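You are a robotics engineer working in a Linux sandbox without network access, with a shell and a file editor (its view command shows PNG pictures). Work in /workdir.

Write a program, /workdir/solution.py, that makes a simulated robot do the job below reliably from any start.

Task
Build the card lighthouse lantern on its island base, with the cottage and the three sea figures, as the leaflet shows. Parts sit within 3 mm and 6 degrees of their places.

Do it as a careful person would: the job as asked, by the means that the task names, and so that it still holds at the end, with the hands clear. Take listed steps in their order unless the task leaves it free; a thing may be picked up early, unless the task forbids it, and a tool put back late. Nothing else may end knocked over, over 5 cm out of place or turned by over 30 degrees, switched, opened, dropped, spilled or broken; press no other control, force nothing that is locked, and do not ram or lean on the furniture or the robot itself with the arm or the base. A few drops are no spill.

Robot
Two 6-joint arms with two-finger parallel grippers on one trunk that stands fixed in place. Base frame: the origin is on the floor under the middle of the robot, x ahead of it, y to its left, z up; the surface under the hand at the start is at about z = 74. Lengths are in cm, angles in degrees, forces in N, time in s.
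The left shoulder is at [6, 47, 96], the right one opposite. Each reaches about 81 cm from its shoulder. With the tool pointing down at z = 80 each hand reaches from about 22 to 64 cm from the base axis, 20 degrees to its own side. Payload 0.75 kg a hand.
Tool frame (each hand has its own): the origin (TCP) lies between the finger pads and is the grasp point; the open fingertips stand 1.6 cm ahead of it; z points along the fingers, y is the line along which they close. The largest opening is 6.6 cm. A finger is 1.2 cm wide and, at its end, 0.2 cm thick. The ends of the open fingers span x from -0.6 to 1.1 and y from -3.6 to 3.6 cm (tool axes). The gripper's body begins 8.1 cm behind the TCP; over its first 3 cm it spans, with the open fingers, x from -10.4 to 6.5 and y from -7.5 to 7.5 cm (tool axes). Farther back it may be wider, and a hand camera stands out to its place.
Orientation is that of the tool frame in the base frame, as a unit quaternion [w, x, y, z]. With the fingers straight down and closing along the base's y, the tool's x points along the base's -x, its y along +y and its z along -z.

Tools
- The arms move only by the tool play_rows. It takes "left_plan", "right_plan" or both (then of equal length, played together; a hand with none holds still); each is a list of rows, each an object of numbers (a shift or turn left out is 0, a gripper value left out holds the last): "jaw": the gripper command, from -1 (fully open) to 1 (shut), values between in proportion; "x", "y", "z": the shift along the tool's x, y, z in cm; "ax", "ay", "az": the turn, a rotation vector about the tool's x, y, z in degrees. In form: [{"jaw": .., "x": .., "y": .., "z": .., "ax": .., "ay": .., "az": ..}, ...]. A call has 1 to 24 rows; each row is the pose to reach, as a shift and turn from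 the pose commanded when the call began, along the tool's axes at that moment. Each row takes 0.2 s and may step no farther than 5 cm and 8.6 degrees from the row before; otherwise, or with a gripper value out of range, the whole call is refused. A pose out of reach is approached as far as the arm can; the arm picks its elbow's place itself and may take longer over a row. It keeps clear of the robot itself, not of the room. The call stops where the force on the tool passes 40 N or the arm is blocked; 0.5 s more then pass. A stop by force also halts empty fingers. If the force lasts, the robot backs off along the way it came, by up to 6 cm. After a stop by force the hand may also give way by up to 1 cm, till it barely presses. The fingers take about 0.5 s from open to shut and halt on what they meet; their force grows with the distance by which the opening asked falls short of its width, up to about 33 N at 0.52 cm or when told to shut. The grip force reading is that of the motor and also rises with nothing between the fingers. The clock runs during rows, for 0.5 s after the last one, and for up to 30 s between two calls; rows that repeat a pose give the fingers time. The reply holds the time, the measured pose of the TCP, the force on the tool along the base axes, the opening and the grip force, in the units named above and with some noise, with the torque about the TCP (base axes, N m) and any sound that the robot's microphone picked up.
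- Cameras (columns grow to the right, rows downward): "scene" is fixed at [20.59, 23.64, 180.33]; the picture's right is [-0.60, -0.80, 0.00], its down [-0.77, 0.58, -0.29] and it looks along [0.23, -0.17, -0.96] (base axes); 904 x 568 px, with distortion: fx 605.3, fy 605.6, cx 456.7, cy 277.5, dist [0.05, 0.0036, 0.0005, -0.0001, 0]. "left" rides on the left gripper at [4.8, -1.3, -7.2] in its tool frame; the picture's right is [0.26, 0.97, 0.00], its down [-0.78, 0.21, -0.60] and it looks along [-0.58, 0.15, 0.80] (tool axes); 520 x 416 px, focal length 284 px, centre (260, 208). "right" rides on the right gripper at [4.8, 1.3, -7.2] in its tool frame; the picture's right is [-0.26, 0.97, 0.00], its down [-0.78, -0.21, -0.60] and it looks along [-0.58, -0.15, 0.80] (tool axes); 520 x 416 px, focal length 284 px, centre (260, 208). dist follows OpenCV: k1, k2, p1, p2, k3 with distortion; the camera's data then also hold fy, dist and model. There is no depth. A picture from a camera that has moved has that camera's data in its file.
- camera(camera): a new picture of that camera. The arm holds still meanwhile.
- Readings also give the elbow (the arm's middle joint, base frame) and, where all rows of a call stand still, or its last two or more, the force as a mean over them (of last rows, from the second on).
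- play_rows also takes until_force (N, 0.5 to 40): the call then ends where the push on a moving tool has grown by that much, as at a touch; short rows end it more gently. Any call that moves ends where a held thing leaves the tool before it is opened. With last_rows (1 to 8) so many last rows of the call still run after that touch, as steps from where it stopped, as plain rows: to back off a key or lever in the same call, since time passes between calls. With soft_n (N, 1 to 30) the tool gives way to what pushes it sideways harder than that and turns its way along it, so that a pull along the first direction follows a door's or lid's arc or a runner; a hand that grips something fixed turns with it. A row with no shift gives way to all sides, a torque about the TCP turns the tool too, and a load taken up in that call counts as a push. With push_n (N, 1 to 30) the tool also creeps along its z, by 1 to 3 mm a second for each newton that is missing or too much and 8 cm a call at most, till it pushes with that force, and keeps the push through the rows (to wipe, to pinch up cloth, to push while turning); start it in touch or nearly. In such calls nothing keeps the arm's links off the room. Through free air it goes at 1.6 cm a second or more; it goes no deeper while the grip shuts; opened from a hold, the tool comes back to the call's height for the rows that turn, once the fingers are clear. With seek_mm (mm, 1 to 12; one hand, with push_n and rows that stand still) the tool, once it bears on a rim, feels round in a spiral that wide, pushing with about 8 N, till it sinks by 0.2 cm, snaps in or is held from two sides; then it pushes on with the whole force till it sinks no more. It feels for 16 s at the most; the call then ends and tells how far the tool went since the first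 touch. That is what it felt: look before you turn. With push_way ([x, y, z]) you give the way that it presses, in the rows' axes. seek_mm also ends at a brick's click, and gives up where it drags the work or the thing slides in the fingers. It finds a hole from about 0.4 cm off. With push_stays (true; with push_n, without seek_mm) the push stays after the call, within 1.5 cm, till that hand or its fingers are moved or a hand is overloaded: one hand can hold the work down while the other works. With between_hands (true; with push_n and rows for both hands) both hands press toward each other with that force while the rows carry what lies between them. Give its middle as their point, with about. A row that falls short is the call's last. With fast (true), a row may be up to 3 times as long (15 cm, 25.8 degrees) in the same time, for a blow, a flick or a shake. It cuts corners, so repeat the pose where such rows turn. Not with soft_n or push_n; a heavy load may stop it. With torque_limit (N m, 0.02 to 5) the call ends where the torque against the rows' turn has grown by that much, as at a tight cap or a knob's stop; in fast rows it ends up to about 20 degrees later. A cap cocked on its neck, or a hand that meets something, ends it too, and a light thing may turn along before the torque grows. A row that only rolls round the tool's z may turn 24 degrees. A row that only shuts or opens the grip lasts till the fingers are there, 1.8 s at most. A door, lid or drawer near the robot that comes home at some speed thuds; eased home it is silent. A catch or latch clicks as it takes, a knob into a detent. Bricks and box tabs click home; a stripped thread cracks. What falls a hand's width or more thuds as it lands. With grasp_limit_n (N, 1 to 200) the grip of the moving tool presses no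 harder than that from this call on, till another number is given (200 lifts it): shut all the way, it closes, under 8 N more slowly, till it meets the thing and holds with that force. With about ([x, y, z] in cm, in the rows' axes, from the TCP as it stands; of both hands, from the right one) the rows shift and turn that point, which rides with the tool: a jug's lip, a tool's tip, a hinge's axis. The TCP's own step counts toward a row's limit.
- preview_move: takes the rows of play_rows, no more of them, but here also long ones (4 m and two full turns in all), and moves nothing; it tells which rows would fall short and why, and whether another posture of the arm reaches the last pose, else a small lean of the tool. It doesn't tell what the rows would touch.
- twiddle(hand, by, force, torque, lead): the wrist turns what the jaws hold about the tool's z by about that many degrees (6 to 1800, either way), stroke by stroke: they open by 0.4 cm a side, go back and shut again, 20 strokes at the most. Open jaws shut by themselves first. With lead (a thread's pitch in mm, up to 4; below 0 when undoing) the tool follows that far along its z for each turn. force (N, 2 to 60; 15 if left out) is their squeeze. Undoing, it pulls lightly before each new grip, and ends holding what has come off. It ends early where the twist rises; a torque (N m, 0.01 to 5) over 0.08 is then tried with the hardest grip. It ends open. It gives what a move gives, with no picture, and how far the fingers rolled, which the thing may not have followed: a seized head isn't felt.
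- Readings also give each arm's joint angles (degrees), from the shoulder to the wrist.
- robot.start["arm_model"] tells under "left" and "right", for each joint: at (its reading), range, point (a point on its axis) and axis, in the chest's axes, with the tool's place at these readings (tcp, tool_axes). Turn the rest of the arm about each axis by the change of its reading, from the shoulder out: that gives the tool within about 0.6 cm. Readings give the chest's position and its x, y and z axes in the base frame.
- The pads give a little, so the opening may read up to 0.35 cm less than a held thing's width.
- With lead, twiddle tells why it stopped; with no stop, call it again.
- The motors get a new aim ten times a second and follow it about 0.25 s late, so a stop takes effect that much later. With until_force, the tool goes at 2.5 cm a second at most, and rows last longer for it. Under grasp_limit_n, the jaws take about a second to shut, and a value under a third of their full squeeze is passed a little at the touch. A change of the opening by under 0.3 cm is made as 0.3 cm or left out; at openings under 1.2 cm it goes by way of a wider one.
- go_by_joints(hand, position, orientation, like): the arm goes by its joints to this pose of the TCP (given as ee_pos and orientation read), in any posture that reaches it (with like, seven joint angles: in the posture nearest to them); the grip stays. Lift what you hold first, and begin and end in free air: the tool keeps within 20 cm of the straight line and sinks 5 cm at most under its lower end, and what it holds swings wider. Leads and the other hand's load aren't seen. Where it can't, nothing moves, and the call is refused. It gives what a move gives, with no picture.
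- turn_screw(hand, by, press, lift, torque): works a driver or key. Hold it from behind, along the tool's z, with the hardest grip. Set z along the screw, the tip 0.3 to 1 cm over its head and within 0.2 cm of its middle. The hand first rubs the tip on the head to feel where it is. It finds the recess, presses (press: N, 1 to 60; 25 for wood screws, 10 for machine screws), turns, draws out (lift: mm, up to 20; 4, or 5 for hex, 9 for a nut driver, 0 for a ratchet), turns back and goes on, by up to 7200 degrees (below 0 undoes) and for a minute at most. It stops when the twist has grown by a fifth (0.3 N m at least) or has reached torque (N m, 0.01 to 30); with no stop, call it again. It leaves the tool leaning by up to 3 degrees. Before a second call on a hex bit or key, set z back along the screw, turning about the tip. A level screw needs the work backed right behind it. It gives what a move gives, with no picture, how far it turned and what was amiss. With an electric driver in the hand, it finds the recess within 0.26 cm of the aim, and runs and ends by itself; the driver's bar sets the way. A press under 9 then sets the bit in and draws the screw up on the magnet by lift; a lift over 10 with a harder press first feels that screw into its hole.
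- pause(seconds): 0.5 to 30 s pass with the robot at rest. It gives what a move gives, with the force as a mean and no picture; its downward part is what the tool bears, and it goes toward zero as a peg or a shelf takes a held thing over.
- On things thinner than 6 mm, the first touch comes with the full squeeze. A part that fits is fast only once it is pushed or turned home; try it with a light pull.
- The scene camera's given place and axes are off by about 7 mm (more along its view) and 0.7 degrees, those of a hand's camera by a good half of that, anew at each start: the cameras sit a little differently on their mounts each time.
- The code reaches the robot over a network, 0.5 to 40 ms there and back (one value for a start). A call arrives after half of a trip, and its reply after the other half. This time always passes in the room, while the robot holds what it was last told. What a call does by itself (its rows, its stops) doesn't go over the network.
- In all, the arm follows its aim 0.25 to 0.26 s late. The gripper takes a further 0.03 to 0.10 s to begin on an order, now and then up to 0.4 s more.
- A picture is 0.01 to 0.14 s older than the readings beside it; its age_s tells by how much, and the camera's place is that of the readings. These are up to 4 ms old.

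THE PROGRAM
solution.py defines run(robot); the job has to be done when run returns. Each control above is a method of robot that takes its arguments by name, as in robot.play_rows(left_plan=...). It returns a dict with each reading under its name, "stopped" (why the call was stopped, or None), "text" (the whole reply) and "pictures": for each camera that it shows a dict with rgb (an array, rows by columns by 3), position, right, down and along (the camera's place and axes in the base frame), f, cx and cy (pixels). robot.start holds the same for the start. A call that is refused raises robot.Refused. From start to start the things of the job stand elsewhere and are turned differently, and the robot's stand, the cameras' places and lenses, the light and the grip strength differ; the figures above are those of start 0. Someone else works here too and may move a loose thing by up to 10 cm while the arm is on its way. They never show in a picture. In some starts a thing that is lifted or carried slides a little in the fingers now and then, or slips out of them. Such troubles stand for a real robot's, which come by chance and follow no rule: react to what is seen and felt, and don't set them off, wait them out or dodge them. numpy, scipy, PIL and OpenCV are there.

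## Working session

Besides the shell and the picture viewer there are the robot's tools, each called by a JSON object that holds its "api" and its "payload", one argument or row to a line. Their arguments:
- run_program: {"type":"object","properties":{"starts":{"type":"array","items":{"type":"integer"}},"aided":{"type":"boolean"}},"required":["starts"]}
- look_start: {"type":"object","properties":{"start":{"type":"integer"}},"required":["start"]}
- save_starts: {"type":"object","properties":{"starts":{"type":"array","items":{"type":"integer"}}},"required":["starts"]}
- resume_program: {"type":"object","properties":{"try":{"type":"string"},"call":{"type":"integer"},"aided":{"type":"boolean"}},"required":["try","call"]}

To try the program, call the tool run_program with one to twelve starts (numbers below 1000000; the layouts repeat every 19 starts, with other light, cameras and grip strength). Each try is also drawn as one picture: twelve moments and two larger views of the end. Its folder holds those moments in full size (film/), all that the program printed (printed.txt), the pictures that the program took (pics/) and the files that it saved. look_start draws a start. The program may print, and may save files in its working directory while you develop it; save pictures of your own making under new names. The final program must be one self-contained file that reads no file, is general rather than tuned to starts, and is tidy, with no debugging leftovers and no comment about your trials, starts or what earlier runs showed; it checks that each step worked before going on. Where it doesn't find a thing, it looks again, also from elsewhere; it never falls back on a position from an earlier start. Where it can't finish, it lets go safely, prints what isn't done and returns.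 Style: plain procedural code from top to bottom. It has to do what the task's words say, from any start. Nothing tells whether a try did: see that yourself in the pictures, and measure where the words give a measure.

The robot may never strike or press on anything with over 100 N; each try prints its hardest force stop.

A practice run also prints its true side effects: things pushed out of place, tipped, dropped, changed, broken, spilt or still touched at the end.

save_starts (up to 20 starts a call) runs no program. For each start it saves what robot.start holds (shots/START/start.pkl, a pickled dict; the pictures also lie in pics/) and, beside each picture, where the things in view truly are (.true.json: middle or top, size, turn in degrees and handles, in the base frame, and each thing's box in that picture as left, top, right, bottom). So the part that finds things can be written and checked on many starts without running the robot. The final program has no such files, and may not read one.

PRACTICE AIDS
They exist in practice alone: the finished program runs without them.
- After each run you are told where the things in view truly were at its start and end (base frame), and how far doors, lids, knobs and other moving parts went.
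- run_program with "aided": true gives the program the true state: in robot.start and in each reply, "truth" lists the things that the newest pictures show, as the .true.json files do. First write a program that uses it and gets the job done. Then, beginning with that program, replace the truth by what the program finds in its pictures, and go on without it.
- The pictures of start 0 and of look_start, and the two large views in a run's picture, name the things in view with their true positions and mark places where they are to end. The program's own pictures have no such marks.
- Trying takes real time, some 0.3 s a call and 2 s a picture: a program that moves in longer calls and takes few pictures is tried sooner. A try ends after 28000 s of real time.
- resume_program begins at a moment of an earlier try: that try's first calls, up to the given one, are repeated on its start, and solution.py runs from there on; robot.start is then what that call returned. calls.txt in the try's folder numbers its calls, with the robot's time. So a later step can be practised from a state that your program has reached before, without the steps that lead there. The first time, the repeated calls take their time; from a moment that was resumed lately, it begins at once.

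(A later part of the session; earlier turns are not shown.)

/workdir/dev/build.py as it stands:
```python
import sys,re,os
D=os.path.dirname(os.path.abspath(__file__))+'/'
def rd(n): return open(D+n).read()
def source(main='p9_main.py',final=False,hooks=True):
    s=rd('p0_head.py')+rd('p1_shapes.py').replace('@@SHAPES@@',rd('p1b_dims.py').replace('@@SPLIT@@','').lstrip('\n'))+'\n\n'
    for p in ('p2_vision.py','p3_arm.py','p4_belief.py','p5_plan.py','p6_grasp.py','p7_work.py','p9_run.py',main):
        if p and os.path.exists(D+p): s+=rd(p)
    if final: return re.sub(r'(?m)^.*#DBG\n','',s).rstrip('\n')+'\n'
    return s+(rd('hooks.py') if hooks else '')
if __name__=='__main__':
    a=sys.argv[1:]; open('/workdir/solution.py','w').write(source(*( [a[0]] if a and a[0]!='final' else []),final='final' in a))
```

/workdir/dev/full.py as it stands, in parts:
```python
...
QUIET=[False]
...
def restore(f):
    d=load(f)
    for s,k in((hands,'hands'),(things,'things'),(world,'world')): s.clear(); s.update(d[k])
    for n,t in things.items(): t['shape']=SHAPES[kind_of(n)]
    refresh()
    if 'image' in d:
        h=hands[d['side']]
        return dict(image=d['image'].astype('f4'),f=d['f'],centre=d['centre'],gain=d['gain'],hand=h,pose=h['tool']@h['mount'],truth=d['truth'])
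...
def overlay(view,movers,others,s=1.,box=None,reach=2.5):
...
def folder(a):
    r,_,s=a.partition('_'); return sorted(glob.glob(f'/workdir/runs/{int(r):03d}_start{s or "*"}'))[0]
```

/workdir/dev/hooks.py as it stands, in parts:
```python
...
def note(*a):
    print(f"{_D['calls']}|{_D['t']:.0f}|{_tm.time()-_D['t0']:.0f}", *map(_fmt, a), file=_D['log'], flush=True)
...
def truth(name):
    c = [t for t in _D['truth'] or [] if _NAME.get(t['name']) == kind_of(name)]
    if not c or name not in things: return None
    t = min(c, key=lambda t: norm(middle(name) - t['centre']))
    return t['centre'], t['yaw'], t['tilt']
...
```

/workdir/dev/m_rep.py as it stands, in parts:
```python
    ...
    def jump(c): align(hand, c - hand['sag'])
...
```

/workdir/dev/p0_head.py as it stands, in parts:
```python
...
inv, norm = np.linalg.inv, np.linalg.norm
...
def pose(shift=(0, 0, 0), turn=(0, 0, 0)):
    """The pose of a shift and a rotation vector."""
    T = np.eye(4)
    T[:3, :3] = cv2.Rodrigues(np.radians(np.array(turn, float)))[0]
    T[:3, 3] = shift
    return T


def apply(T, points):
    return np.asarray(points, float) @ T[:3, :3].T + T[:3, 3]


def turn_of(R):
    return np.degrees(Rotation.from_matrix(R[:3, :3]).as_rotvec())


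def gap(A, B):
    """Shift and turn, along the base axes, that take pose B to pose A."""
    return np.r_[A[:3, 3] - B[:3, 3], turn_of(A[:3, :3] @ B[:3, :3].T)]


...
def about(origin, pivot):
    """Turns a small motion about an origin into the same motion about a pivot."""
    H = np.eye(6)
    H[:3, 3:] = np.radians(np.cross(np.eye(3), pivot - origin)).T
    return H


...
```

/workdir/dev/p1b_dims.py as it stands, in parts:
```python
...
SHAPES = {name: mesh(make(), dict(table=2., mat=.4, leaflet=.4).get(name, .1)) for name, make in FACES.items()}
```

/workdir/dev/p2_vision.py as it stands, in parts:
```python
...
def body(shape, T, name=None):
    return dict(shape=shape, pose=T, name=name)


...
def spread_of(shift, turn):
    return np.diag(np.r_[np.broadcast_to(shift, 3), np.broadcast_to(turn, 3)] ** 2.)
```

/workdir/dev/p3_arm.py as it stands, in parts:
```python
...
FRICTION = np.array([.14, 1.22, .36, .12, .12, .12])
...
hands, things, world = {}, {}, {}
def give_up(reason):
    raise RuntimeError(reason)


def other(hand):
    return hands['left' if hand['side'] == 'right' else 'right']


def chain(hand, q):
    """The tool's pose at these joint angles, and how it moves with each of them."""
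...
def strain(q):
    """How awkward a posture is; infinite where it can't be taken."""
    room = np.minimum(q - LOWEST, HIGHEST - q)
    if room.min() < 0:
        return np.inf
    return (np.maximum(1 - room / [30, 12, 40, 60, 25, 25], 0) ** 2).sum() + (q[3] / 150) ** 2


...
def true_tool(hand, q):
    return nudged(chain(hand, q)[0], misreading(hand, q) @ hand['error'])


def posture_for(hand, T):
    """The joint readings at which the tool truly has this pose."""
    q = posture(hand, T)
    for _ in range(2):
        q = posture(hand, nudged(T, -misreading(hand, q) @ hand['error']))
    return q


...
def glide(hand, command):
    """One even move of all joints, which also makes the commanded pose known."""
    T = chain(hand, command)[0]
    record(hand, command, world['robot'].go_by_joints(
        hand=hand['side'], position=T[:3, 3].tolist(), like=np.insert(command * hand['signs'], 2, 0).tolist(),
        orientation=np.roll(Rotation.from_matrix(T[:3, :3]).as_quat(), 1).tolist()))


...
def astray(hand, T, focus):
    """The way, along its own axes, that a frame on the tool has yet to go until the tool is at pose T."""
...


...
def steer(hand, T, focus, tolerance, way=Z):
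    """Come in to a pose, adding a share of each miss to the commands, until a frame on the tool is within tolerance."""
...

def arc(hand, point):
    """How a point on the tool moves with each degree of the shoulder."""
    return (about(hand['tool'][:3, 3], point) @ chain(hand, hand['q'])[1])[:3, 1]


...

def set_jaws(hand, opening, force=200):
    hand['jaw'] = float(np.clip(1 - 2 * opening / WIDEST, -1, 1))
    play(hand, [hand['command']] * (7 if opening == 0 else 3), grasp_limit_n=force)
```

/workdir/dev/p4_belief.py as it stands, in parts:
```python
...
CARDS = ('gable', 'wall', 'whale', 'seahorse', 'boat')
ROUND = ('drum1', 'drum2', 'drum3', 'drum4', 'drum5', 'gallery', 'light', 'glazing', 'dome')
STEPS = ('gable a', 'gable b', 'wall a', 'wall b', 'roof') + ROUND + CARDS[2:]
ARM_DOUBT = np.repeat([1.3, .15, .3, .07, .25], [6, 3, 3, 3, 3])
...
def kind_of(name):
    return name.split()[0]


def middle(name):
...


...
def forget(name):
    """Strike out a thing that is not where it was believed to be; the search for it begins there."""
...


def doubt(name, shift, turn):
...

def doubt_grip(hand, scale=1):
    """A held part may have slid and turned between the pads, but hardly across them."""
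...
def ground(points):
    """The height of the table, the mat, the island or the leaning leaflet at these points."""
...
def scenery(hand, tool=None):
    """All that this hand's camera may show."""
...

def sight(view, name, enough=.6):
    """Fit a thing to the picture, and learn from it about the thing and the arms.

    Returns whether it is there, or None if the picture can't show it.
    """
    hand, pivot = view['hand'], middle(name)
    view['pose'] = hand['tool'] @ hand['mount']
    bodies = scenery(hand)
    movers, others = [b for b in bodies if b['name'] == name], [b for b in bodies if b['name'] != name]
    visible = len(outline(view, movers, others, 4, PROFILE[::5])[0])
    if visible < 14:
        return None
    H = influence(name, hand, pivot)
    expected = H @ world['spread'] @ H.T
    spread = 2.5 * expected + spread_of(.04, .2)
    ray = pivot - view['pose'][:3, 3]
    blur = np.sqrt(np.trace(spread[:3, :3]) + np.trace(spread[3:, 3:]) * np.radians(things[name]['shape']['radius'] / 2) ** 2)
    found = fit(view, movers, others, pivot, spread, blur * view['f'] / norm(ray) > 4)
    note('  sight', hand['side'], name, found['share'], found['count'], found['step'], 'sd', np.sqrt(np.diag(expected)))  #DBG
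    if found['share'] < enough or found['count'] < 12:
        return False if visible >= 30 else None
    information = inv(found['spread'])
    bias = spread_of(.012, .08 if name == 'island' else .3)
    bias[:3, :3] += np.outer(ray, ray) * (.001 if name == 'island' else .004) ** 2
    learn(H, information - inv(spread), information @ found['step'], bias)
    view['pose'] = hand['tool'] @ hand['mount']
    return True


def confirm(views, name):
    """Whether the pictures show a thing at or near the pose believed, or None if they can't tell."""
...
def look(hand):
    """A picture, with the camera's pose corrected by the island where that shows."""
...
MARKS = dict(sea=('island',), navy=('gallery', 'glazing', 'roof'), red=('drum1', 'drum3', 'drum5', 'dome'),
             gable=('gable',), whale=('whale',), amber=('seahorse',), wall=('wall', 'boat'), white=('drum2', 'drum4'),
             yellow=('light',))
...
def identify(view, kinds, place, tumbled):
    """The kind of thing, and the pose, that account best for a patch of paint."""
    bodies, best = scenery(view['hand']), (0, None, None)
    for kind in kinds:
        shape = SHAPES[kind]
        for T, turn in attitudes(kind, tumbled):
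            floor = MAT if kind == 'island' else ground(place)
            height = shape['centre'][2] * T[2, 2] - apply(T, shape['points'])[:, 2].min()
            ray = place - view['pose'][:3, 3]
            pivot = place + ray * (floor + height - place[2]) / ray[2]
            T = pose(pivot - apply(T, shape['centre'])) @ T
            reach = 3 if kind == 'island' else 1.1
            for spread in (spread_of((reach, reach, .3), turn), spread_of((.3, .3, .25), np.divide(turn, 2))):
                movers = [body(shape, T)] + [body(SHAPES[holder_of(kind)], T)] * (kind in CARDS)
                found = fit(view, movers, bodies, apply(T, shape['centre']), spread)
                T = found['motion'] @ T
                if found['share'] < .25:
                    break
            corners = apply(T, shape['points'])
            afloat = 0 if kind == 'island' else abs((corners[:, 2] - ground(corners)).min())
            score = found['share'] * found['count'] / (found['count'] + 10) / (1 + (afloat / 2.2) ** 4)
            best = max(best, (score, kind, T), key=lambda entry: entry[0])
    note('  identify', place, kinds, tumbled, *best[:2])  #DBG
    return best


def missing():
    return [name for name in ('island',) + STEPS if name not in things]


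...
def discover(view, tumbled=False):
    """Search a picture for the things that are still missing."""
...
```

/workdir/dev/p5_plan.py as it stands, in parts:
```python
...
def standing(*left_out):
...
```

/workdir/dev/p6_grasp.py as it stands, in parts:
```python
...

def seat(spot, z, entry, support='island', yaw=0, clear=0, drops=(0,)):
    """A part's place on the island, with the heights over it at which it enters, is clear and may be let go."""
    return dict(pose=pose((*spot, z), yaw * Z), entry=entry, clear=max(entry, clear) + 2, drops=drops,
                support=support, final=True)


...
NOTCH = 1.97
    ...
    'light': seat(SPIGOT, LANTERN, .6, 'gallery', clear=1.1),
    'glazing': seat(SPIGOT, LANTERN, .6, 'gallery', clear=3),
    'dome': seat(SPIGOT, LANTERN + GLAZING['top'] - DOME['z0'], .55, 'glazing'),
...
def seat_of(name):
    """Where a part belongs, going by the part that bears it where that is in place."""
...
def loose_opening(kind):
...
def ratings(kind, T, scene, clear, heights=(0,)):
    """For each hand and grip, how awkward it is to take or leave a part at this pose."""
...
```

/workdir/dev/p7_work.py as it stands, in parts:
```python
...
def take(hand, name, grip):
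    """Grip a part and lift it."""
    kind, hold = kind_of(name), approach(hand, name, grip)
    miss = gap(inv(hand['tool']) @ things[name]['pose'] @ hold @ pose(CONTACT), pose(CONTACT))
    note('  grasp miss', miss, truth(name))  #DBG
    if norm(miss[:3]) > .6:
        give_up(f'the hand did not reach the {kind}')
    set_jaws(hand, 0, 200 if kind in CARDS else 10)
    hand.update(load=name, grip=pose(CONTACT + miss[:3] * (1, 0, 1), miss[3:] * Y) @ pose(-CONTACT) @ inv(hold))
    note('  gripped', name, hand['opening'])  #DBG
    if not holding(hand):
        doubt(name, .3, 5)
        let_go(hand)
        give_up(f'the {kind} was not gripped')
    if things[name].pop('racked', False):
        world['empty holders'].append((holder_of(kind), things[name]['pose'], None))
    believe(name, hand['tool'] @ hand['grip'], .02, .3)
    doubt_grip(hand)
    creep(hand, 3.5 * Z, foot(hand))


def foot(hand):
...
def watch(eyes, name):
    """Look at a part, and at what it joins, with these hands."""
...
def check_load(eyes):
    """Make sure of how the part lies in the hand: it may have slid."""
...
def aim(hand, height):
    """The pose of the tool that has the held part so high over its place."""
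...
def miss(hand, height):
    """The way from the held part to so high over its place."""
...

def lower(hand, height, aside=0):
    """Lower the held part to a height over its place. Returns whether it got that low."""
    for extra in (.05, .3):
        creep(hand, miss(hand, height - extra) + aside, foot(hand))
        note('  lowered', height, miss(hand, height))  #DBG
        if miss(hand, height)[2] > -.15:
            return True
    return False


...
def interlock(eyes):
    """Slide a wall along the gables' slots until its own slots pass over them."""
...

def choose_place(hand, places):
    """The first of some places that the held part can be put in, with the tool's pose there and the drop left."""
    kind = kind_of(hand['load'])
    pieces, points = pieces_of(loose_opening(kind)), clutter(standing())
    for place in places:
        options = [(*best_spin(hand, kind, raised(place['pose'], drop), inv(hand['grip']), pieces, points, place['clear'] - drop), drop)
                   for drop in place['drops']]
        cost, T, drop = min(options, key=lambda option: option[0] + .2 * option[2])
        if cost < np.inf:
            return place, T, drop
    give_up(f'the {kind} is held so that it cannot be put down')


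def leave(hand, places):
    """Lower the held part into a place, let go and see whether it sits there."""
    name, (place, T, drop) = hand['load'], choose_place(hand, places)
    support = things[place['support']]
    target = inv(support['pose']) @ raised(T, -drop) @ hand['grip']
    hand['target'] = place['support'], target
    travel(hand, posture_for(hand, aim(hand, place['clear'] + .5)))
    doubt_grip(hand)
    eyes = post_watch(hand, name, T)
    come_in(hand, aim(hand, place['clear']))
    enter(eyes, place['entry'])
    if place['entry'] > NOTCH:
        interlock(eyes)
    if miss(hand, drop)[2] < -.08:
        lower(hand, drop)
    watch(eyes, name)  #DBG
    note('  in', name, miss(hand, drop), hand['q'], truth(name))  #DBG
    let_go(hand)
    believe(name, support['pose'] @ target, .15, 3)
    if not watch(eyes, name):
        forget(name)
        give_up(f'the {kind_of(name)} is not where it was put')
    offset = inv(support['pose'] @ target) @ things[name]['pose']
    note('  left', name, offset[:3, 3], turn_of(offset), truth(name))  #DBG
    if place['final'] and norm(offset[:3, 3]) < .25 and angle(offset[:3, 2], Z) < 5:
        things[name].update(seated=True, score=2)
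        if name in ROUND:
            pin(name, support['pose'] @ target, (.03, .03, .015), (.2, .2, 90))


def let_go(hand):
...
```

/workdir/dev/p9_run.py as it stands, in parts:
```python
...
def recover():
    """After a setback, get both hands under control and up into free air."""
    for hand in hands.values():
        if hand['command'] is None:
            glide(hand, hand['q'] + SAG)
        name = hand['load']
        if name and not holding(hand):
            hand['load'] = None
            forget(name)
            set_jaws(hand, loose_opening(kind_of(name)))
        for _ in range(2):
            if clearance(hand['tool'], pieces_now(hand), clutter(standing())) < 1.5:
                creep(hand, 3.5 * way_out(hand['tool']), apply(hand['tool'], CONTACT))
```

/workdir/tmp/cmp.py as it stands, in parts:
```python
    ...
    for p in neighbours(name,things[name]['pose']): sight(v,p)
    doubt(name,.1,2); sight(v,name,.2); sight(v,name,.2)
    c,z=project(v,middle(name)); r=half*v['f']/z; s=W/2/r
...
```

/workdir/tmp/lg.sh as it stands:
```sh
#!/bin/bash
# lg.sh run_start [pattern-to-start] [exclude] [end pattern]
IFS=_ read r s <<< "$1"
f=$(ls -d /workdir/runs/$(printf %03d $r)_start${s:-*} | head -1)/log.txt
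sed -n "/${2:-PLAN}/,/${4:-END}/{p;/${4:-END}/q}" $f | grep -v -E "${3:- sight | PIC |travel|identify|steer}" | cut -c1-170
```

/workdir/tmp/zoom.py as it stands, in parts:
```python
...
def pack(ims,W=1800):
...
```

```bash
cd /workdir; export OMP_NUM_THREADS=1; python tmp/cmp.py 20_14 glazing 4.5 480 157 158 242 | tail -1
```

```text
  sight right glazing 0.81 163 [0.06 0.08 -0.04 0.09 -0.17 -0.27] sd [0.09 0.11 0.06 0.58 0.61 3.30]
```

View /workdir/tmp/a.png

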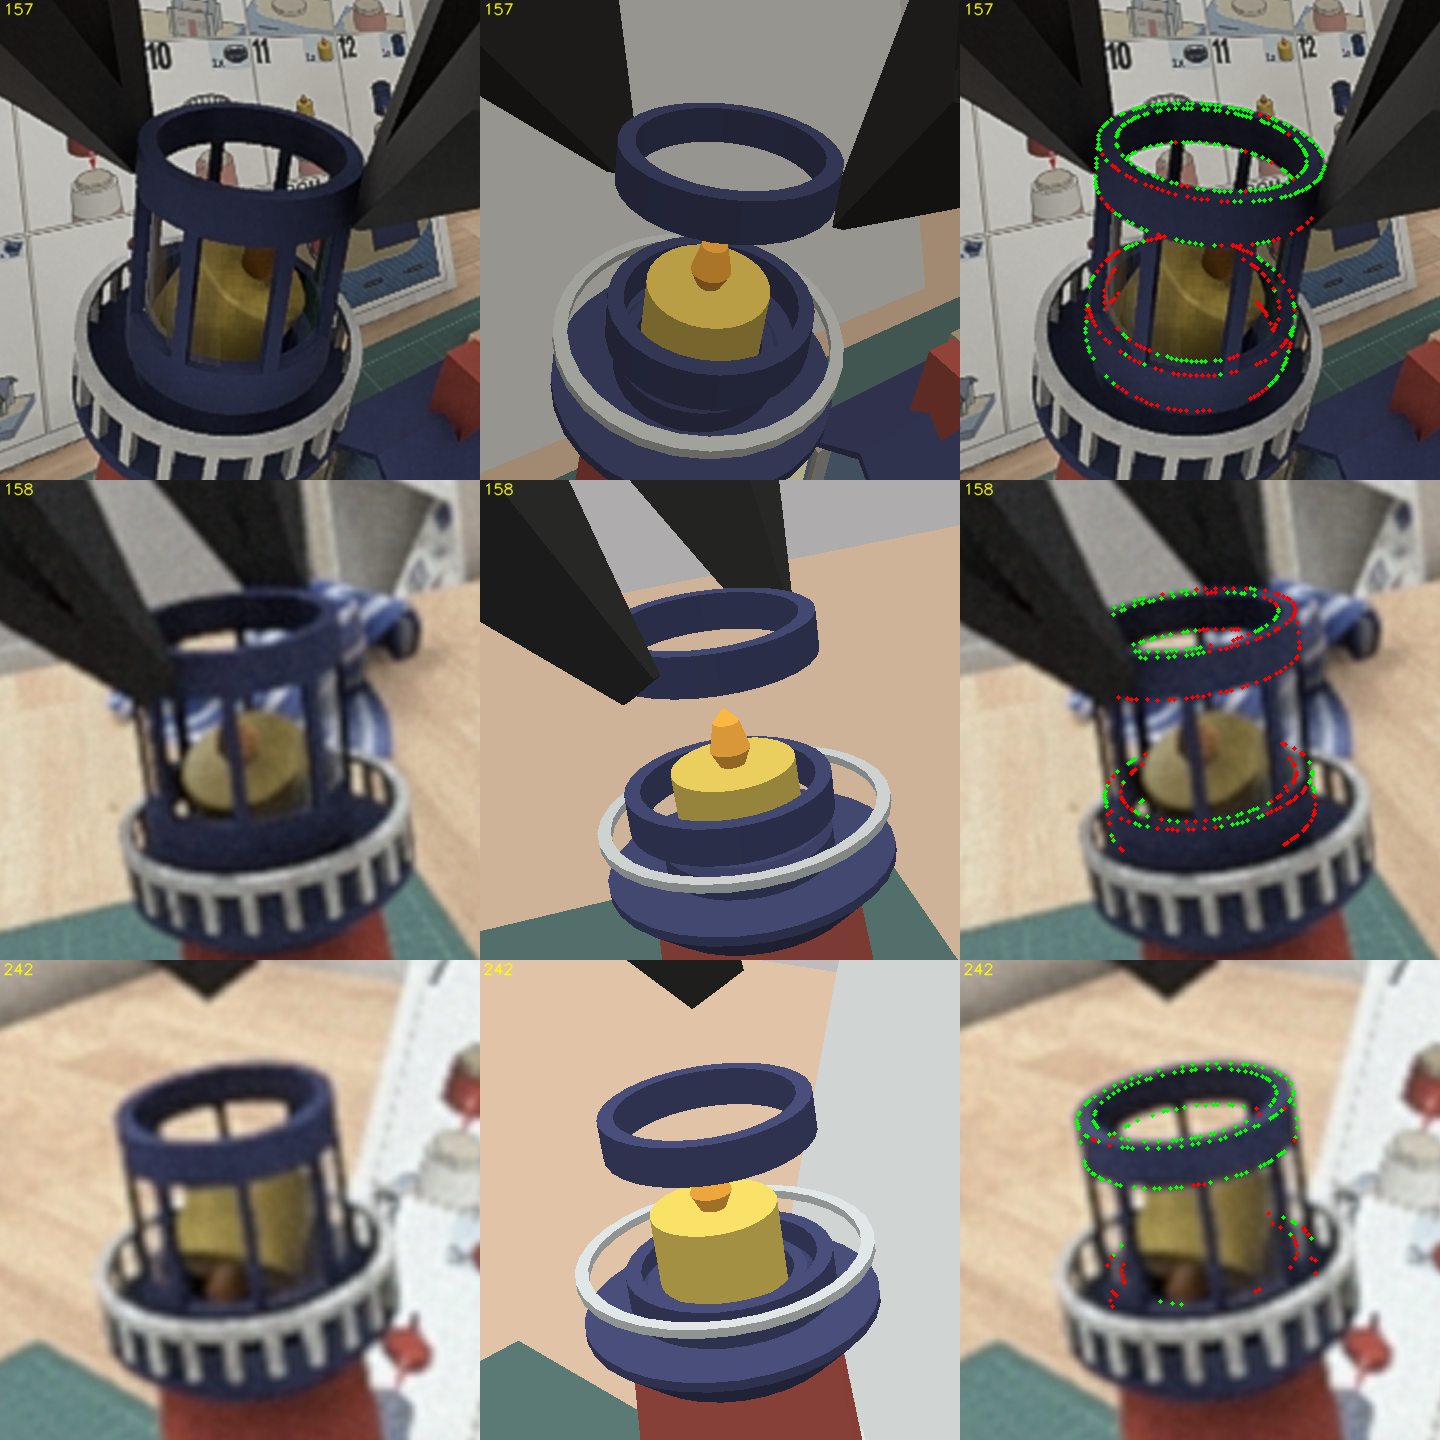

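```bash
cd /workdir; export OMP_NUM_THREADS=1; grep -E "FORGET|TROUBLE|outlook" runs/020_start0/log.txt | cut -c1-130 | head -20; cat > tmp/i2.py <<'E'
import sys; sys.path.insert(0,'/workdir/dev')
from full import *
restore(folder('20_0')+'/end.pk')
for n in things: print(n,middle(n),turn_of(things[n]['pose']),things[n].get('seated'))
sc=standing('drum1'); g=seat_of('drum1')
print(ratings('drum1',g['pose'],sc,g['clear']).min(1), ratings('drum1',things['drum1']['pose'],sc,4).min(1))
E
python tmp/i2.py;  bash tmp/lg.sh 20_3 "dipped roof" " sight | PIC |identify|steer|outlook|gripped|travel" "PLAN drum1" | cut -c1-150 | head -20; for s in 14 3 1; do grep FORGET runs/020_start$s/log.txt | cut -c1-130; echo; done
```

```text
14|59|96   outlook roof 1.04
14|59|97   outlook drum1 inf
14|59|99   outlook drum2 0.15
14|59|99   outlook drum3 0.18
14|59|100   outlook drum4 0.15
14|59|100   outlook drum5 0.19
14|59|100   outlook gallery 0.25
14|59|101   outlook light 0.84
14|59|101   outlook glazing 0.27
14|59|101   outlook dome 0.38
20|77|112 FORGET roof [38.94 -4.59 77.37] ([39.2, -4.4, 77.4], 32.0, 0)
20|77|114 TROUBLE gable a things by the gable are not where they were
22|84|128   outlook roof 1.12
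145|228|301 TROUBLE gable b the gable does not go in
455|527|881 TROUBLE drum1 the drum1 cannot be reached
455|527|882 TROUBLE drum1 the drum1 cannot be reached
455|527|883 TROUBLE drum1 the drum1 cannot be reached
455|527|884 TROUBLE drum1 the drum1 cannot be reached
455|527|885 TROUBLE drum1 the drum1 cannot be reached
island [52.27  2.9  75.98] [ 0.   -0.01  0.25] None
dome [46.41 20.91 76.82] [-0.6  -4.15 -0.79] None
drum1 [68.33 30.21 73.31] [ 2.7  17.17  0.3 ] None
drum3 [58.9  21.2  77.41] [-2.41 -2.29  1.94] None
gable a [54.67  0.41 79.05] [ -0.16   0.21 -89.68] True
wall a [56.66 -2.35 78.5 ] [-0.46  0.36 -0.79] True
boat [47.72 -4.78 78.7 ] [-0.45  0.1   0.29] True
drum2 [41.21 32.64 76.52] [0.12 0.   1.4 ] None
drum4 [32.9  15.65 76.53] [0.26 0.1  0.18] None
gallery [29.86 30.67 75.08] [ -0.17 -15.86  -0.43] None
glazing [35.42 42.58 75.95] [-0.65 -0.58 -0.02] None
light [58.62 35.62 76.41] [ 0.89 -0.63 -0.01] None
drum5 [63.3  42.72 75.48] [ 0.71 -0.04 -0.26] None
gable b [54.69 -5.11 79.07] [  0.31   0.28 -89.23] True
whale [47.64 10.3  77.84] [ 0.6  -0.23 -0.34] True
seahorse [47.64  2.84 78.63] [-0.37 -0.43  0.63] True
wall b [52.69 -2.38 78.46] [-0.11  0.86 -0.03] True
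roof [54.67 -2.56 82.6 ] [ 0.92 -0.3  -0.29] True
[0.06  inf] [inf inf]
331|419|659   dipped roof [-0.12 -0.14 -0.50]
332|420|661   dipped roof [-0.15 -0.15 -0.45]
335|421|668   seen roof [-0.08 0.27 -0.12] [4.52 0.30 0.22] ([55.0, -7.3, 83.4], -90.0, 3)
345|430|692   seen roof [-0.02 0.03 -0.13] [-0.43 0.25 0.74] ([54.9, -7.3, 83.5], -92.0, 1)
346|432|697   dipped roof [-0.03 -0.02 -0.34]
347|432|700   dipped roof [-0.08 -0.06 -0.30]
348|434|704 TROUBLE roof the roof is not seen in the hand
348|434|704 FORGET roof [55.04 -7.09 83.14] ([54.9, -7.6, 83.4], -92.0, 4)
420|787|1260 TROUBLE roof the roof is not found
486|1112|1733 TROUBLE roof the roof is not found
500|1159|1784 PLAN roof inf left 60.00 True [55.05 -6.88 80.12]
500|1159|1784 TROUBLE roof the roof cannot be reached
500|1159|1785 PLAN roof inf left 60.00 True [55.05 -6.88 80.12]
500|1159|1785 TROUBLE roof the roof cannot be reached
500|1159|1788 PLAN drum1 0.26 left 25.00 True [54.79 4.54 76.46]

348|434|704 FORGET roof [55.04 -7.09 83.14] ([54.9, -7.6, 83.4], -92.0, 4)
```

```bash
cd /workdir; export OMP_NUM_THREADS=1; grep -E "identify.*drum1|PIC [1-4] |sight.*drum[13]" runs/020_start0/log.txt | head -16| cut -c1-150; grep -n -E "PIC|left wall|in wall|dipped roof|TROUBLE" runs/020_start3/log.txt | awk -F'|' '{split($1,a,":"); if (a[2]>=222 && a[2]<=352) print}' | sed -E 's/^[0-9]+:([0-9]+)\|[0-9]+\|[0-9]+ +/\1 /' | cut -c1-18 | tr '\n' ';'
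```

```text
5|6|4 PIC 1 left [1.04 1.08 1.14]
5|6|24   identify [46.50 20.75 76.70] ('drum1', 'drum3', 'drum5', 'dome') False 0.83 dome
5|6|26   identify [63.75 29.50 76.70] ('drum1', 'drum3', 'drum5', 'dome') False 0.78 drum1
5|6|27   sight left drum1 0.86 107 [-0.04 -0.01 0.03 0.30 0.11 0.21] sd [0.51 0.59 0.36 4.00 4.00 4.11]
5|6|28   identify [57.00 21.75 76.70] ('drum1', 'drum3', 'drum5', 'dome') False 0.79 drum3
5|6|28   sight left drum3 0.87 61 [-0.30 -0.07 0.38 0.09 -0.85 0.39] sd [0.44 0.44 0.36 4.00 4.00 4.06]
7|23|41 PIC 2 left [1.17 1.17 1.21]
9|40|65 PIC 3 left [1.18 1.19 1.23]
9|40|76   identify [61.50 39.00 76.70] ('drum1', 'drum3', 'drum5', 'dome') False 0.58 dome
11|53|83 PIC 4 left [1.09 1.10 1.13]
11|53|83   sight left drum1 0.85 104 [3.16 -1.14 -3.51 2.06 -1.40 0.35] sd [0.41 0.36 0.37 6.14 6.06 6.80]
11|53|83   sight left drum3 0.83 91 [-0.14 0.70 0.91 -2.51 -1.30 2.28] sd [0.41 0.35 0.40 6.13 6.29 6.94]
11|53|85   identify [61.00 41.25 76.70] ('drum1', 'drum3', 'drum5', 'dome') False 0.71 drum5
224 PIC 73 right [;225 PIC 74 left [0;225 sight left wal;229 PIC 75 right [;230 PIC 76 left [1;230 sight left wal;234 PIC 77 right [;235 PIC 78 left [0;235 sight left wal;239 PIC 79 right [;240 PIC 80 left [0;240 sight left wal;244 PIC 81 right [;245 PIC 82 left [0;245 sight left wal;249 PIC 83 right [;250 PIC 84 left [1;250 sight left wal;254 PIC 85 right [;255 PIC 86 left [1;255 sight left wal;255 sight left wal;255 in wall b [0.1;259 PIC 87 right [;260 PIC 88 left [0;260 sight left wal;260 left wall b [-;263 PIC 89 right [;266 PIC 90 right [;276 PIC 91 right [;277 PIC 92 left [1;277 sight left wal;280 PIC 93 right [;281 PIC 94 left [1;281 sight left wal;284 PIC 95 right [;285 PIC 96 left [0;285 sight left wal;288 PIC 97 right [;289 PIC 98 left [0;289 sight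 left wal;289 in wall b [-0.;293 PIC 99 right [;294 PIC 100 left [;294 sight left wal;294 left wall b [0;298 PIC 101 right ;301 PIC 102 right ;311 PIC 103 right ;312 PIC 104 left [;325 PIC 105 right ;326 PIC 106 left [;326 sight left wal;329 PIC 107 right ;330 PIC 108 left [;330 sight left wal;331 dipped roof [-;332 dipped roof [-;334 PIC 109 right ;335 PIC 110 left [;335 sight left wal;335 sight left wal;344 PIC 111 right ;345 PIC 112 left [;345 sight left wal;345 sight left wal;346 dipped roof [-;347 dipped roof [-;348 TROUBLE roof t;352 PIC 113 right ;
```

```bash
cd /workdir; export OMP_NUM_THREADS=1; cat tmp/crop.py; python tmp/crop.py 20_3 "wall b" 6 400 76 86 88 100 104 108 112 75 85 99 2>&1 | tail -3
```

```text
import sys; sys.path.insert(0,'/workdir/dev')
from full import *
# crop.py run name half scale ns... : crops around a thing; scale<0 -> with overlay
d=folder(sys.argv[1]); ns=[]; name=sys.argv[2]; half=float(sys.argv[3]); W=int(sys.argv[4]); QUIET[0]=True
for a in sys.argv[5:]: ns+=list(range(int(a.split('-')[0]),int(a.split('-')[-1])+1))
ims=[]
for n in ns:
    v=restore(f'{d}/s{n:03d}.pk')
    P=middle(name) if name in things else apply(things['island']['pose'],eval(name))
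    c,z=project(v,P); r=half*v['f']/z; s=abs(W)/2/r
    im=v['image'][:,:,::-1].astype('u1')
    M=np.array([[s,0,abs(W)/2-s*c[0]],[0,s,abs(W)/2-s*c[1]]]); out=cv2.warpAffine(im,M,(abs(W),abs(W)),flags=cv2.INTER_CUBIC)
    if W<0:
        sight(v,'island'); B=scenery(v['hand']); mv=[b for b in B if b['name'] and b['name']!='island']
        for b in mv:
            if norm(middle(b['name'])-P)<half*2:
                for p in outline(v,[b],[o for o in B if o is not b],2,np.array([-.3,.3]))[1]: cv2.circle(out,tuple(int(x) for x in M@[*p,1]),1,(0,255,0) if b['name']==name else (0,0,255),-1)
    ims.append(label(out[::-1,::-1],f"{n} {v['hand']['side'][0]}"))
cv2.imwrite('/workdir/tmp/a.png',pack(ims,1600))
```

View /workdir/tmp/a.png

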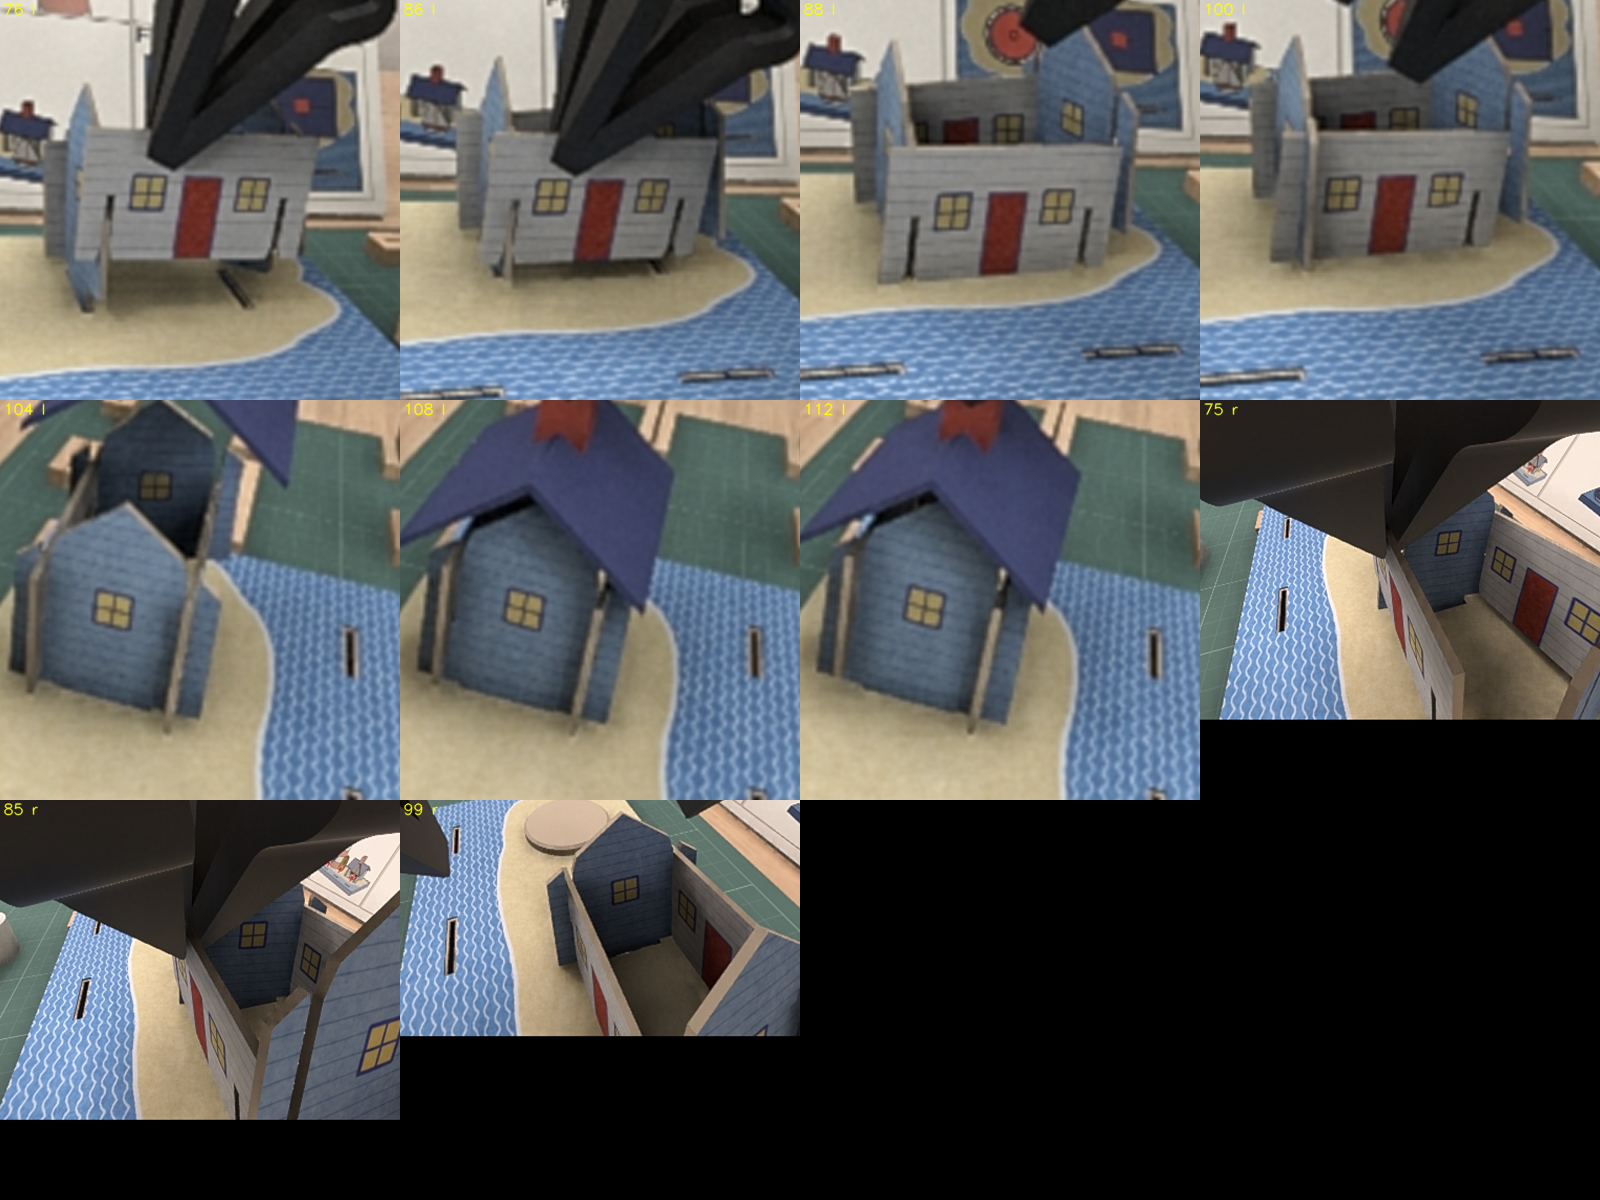

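```bash
cd /workdir; export OMP_NUM_THREADS=1; cat > tmp/i1.py <<'E'
import sys; sys.path.insert(0,'/workdir/dev')
from full import *
d=folder('20_0')
v=restore(d+'/s001.pk'); QUIET[0]=True
m=dict(MARKS); MARKS.clear(); MARKS['sea']=m['sea']; discover(v)
ims=[]
for pl in ([63.75,29.5,76.7],[57,21.75,76.7]):
  for k in ('drum1','drum3','drum5'):
    s,kk,T=identify(v,(k,),np.array(pl),False); c=apply(T,SHAPES[k]['points']); print(k,round(s,2),T[:3,3],turn_of(T),(c[:,2]-ground(c)).min().round(2))
    ims.append(overlay(v,[body(SHAPES[k],T)],scenery(v['hand']),3.5,True))
cv2.imwrite('tmp/a.png',pack(ims,1600))
E
python tmp/i1.py
```

```text
drum1 0.78 [65.89 31.09 74.22] [-0.08 16.85 -0.03] -0.65
drum3 0.79 [66.15 30.73 74.16] [ 0.12 11.35  0.01] -0.35
drum5 0.56 [66.14 30.27 74.33] [0.61 6.2  0.1 ] 0.09
drum1 0.75 [59.44 20.38 75.06] [-0.33 -0.24  0.  ] 0.14
drum3 0.78 [59.06 20.7  75.21] [ 0.04 -0.89  0.  ] 0.27
drum5 0.65 [58.96 21.09 75.1 ] [-0.36 -1.79  0.  ] 0.13
```

View /workdir/tmp/a.png

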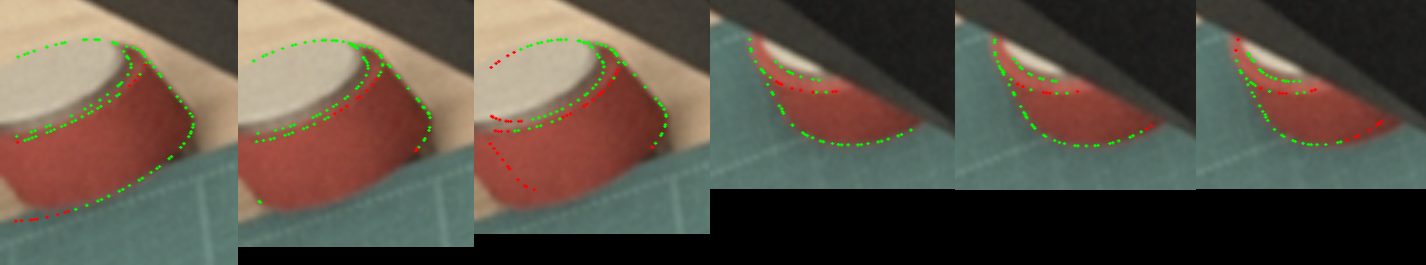

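```bash
cd /workdir/dev; cat > ../tmp/ed.py <<'E'
def sub(f,a,b,n=1):
    f='/workdir/dev/'+f; s=open(f).read(); assert s.count(a)>=1,(f,a); open(f,'w').write(s.replace(a,b,n))
def cut(f,a,b,new):
    f='/workdir/dev/'+f; s=open(f).read(); i=s.index(a); j=s.index(b,i+1) if b else len(s); open(f,'w').write(s[:i]+new+s[j:])
E
PYTHONPATH=../tmp python - <<'E'
from ed import *
cut('p3_arm.py','def arc(','def set_jaws','''def leverage(hand, point):
    """How a point on the tool moves with each degree of each joint."""
    return (about(hand['tool'][:3, 3], point) @ chain(hand, hand['q'])[1])[:3]


def slant(hand, point):
    """The way that a point on the tool goes while the shoulder alone raises it by 1 cm."""
    return leverage(hand, point)[:, 1] / leverage(hand, point)[2, 1]


def ease(hand, shift, point):
    """Shift a point on the tool a little by waist, shoulder and wrist. Friction holds the elbow, which would jump."""
    for joints in ([0, 1, 4], [0, 1]):
        J, step = leverage(hand, point)[:, joints], np.zeros(6)
        step[joints] = np.linalg.solve(J.T @ J + .002 * np.eye(len(joints)), J.T @ shift)
        if abs(step[4]) > .25:
            break
    before = hand['q']  #DBG
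    glide(hand, hand['q'] + hand['sag'] + step + np.clip(step / .03, -1, 1) * FRICTION)
    note('    ease', step, hand['q'] - before - step)  #DBG


''')
sub('p4_belief.py','''    if found['share'] < enough or found['count'] < 12:
''','''    surprise = found['step'] @ np.linalg.solve(4 * expected + spread_of(.12, 1.5), found['step'])
    if found['share'] < (.45 if name in LATTICED else .6) or found['count'] < 12 or surprise > 14:
        if surprise > 14: note('  SURPRISE', name, surprise)  #DBG
''')
sub('p4_belief.py','def sight(view, name, enough=.6):','def sight(view, name):')
sub('p4_belief.py',"STEPS = (","LATTICED = ('gallery', 'glazing')\nSTEPS = (")
sub('p4_belief.py','''    """The kind of thing, and the pose, that account best for a patch of paint."""
    bodies, best = scenery(view['hand']), (0, None, None)
    for kind in kinds:
        shape = SHAPES[kind]
''','''    """The kind of thing, and the pose, that account best for a patch of paint. A close call scores nothing."""
    bodies, results = scenery(view['hand']), []
    for kind in kinds:
        shape = SHAPES[kind]
''')
cut('p4_belief.py',"            best = max(best, (score, kind, T)",'def missing','''            results.append((score, kind, T))
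    score, kind, T = max(results, key=lambda result: result[0])
    rival = max((result[0] for result in results if result[1] != kind), default=0)
    note('  identify', place, tumbled, kind, score, rival)  #DBG
    return score * (score > rival + .12), kind, T


''')
sub('p6_grasp.py','''def seat(spot, z, entry, support='island', yaw=0, clear=0, drops=(0,)):
    """A part's place on the island, with the heights over it at which it enters, is clear and may be let go."""
    return dict(pose=pose((*spot, z), yaw * Z), entry=entry, clear=max(entry, clear) + 2, drops=drops,
                support=support, final=True)
''','''def seat(spot, z, entry, support='island', yaw=0, lead=.45, clear=0, drops=(0,)):
    """A part's place on the island, with the heights over it at which it enters, is clear and may be let go.

    The part is lined up by its lead above the entry.
    """
    return dict(pose=pose((*spot, z), yaw * Z), entry=entry, lead=lead, clear=max(entry + lead + 1.5, clear + 2),
                drops=drops, support=support, final=True)
''')
sub('p6_grasp.py',"'gallery', clear=3)","'gallery', lead=2.9)")
cut('p7_work.py','def lower(','def choose_place','''def wiggle(hand, level):
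    """Shake waist and wrist, so that a part which bears on a rim slips down to a level."""
    middle_command = hand['command']
    for size, press in ((1, 0), (1.7, .15)):
        for waist, wrist in ((.33, 0), (-.33, 0), (0, .8), (0, -.8), (0, 0)):
            glide(hand, middle_command + (size * waist, press, 0, 0, size * wrist, 0))
            note('    wiggle', size, waist, wrist, miss(hand, 0))  #DBG
            if foot(hand)[2] < level:
                return True
    return False


def lower(hand, height, guided=True):
    """Lower the held part in short steps, straight at its place or on the shoulder's arc. Returns whether it got down."""
    while miss(hand, height)[2] < -.12:
        way = miss(hand, height)
        drop = way[2] / np.ceil(-way[2] / .9)
        level = foot(hand)[2] + drop + .13
        ease(hand, np.r_[way[:2], drop] if guided else drop * slant(hand, foot(hand)), foot(hand))
        note('  lowered' if guided else '  dipped', hand['load'], miss(hand, height))  #DBG
        if foot(hand)[2] > level and not wiggle(hand, level):
            return False
    return True


def poise(eyes, place):
    """Hold the part over the mouth of its place, on the arc along which the shoulder will lower it there."""
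    hand, kind = eyes[0], kind_of(eyes[0]['load'])
    tolerance = np.array((.045, .045, .22) if kind in CARDS else (.1, .1, .22) if kind == 'roof' else (.06, .06, .22))
    for _ in range(5):
        check_load(eyes)
        q = posture_for(hand, aim(hand, place['entry']))
        q[1] += place['lead'] / leverage(hand, foot(hand))[2, 1]
        if strain(q) == np.inf:
            give_up(f'the {kind} has turned in the hand')
        frame = pose(foot(hand))
        frame[:3, 2] = slant(hand, foot(hand))
        T, focus = true_tool(hand, q), inv(hand['tool']) @ frame
        note('  seen', hand['load'], astray(hand, T, focus), gap(T, hand['tool'])[3:], truth(hand['load']))  #DBG
        if norm(astray(hand, T, focus) / tolerance) < 1.3:
            return
        steer(hand, T, focus, tolerance)


def enter(eyes, place):
    """Bring the held part into the mouth of its place."""
    hand = eyes[0]
    for _ in range(4):
        poise(eyes, place)
        if lower(hand, max(place['entry'] - .35, 0), guided=False):
            return
        ease(hand, miss(hand, place['entry'] + place['lead'] + .5)[2] * slant(hand, foot(hand)), foot(hand))
        doubt_grip(hand)
    give_up(f"the {kind_of(hand['load'])} does not go in")


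''')
sub('p7_work.py','''    enter(eyes, place['entry'])
    if place['entry'] > NOTCH:
        interlock(eyes)
    if miss(hand, drop)[2] < -.08:
        lower(hand, drop)
''','''    enter(eyes, place)
    if place['entry'] > NOTCH:
        lower(hand, NOTCH + 1)
        watch(eyes, name)
        note('  straddling', miss(hand, NOTCH + 1), truth(hand['load']))  #DBG
        lower(hand, NOTCH + .35)
    lower(hand, drop)
''')
sub('p9_run.py','''            hand['load'] = None
            forget(name)
            set_jaws(hand, loose_opening(kind_of(name)))
''','''            let_go(hand)
            doubt(name, .5, 8)
            if not confirm([look(hand), look(other(hand))], name):
                forget(name)
''')
E
cd ..; sed -i 's/sight(v,name,.2); sight(v,name,.2)/sight(v,name); sight(v,name)/' tmp/cmp.py; export OMP_NUM_THREADS=1; python dev/build.py m_all.py; python -c "import solution"; python tmp/g1.py 0
```

```text
0 5s gablea:R-50=1.7 gableb:R-35=1.0 walla:R50=4.1 wallb:R40=1.5 roof:R-35=1.1 drum1:L25=0.1 drum2:L-25=0.1 drum3:L25=0.3 drum4:L-25=0.2 drum5:L25=0.2 galler:L-25=0.2 light:L25=0.8 glazin:L-35=0.3 dome:L25=0.4 whale:R-20=2.9* seahor:R-30=0.7 boat:R-15=0.2
```

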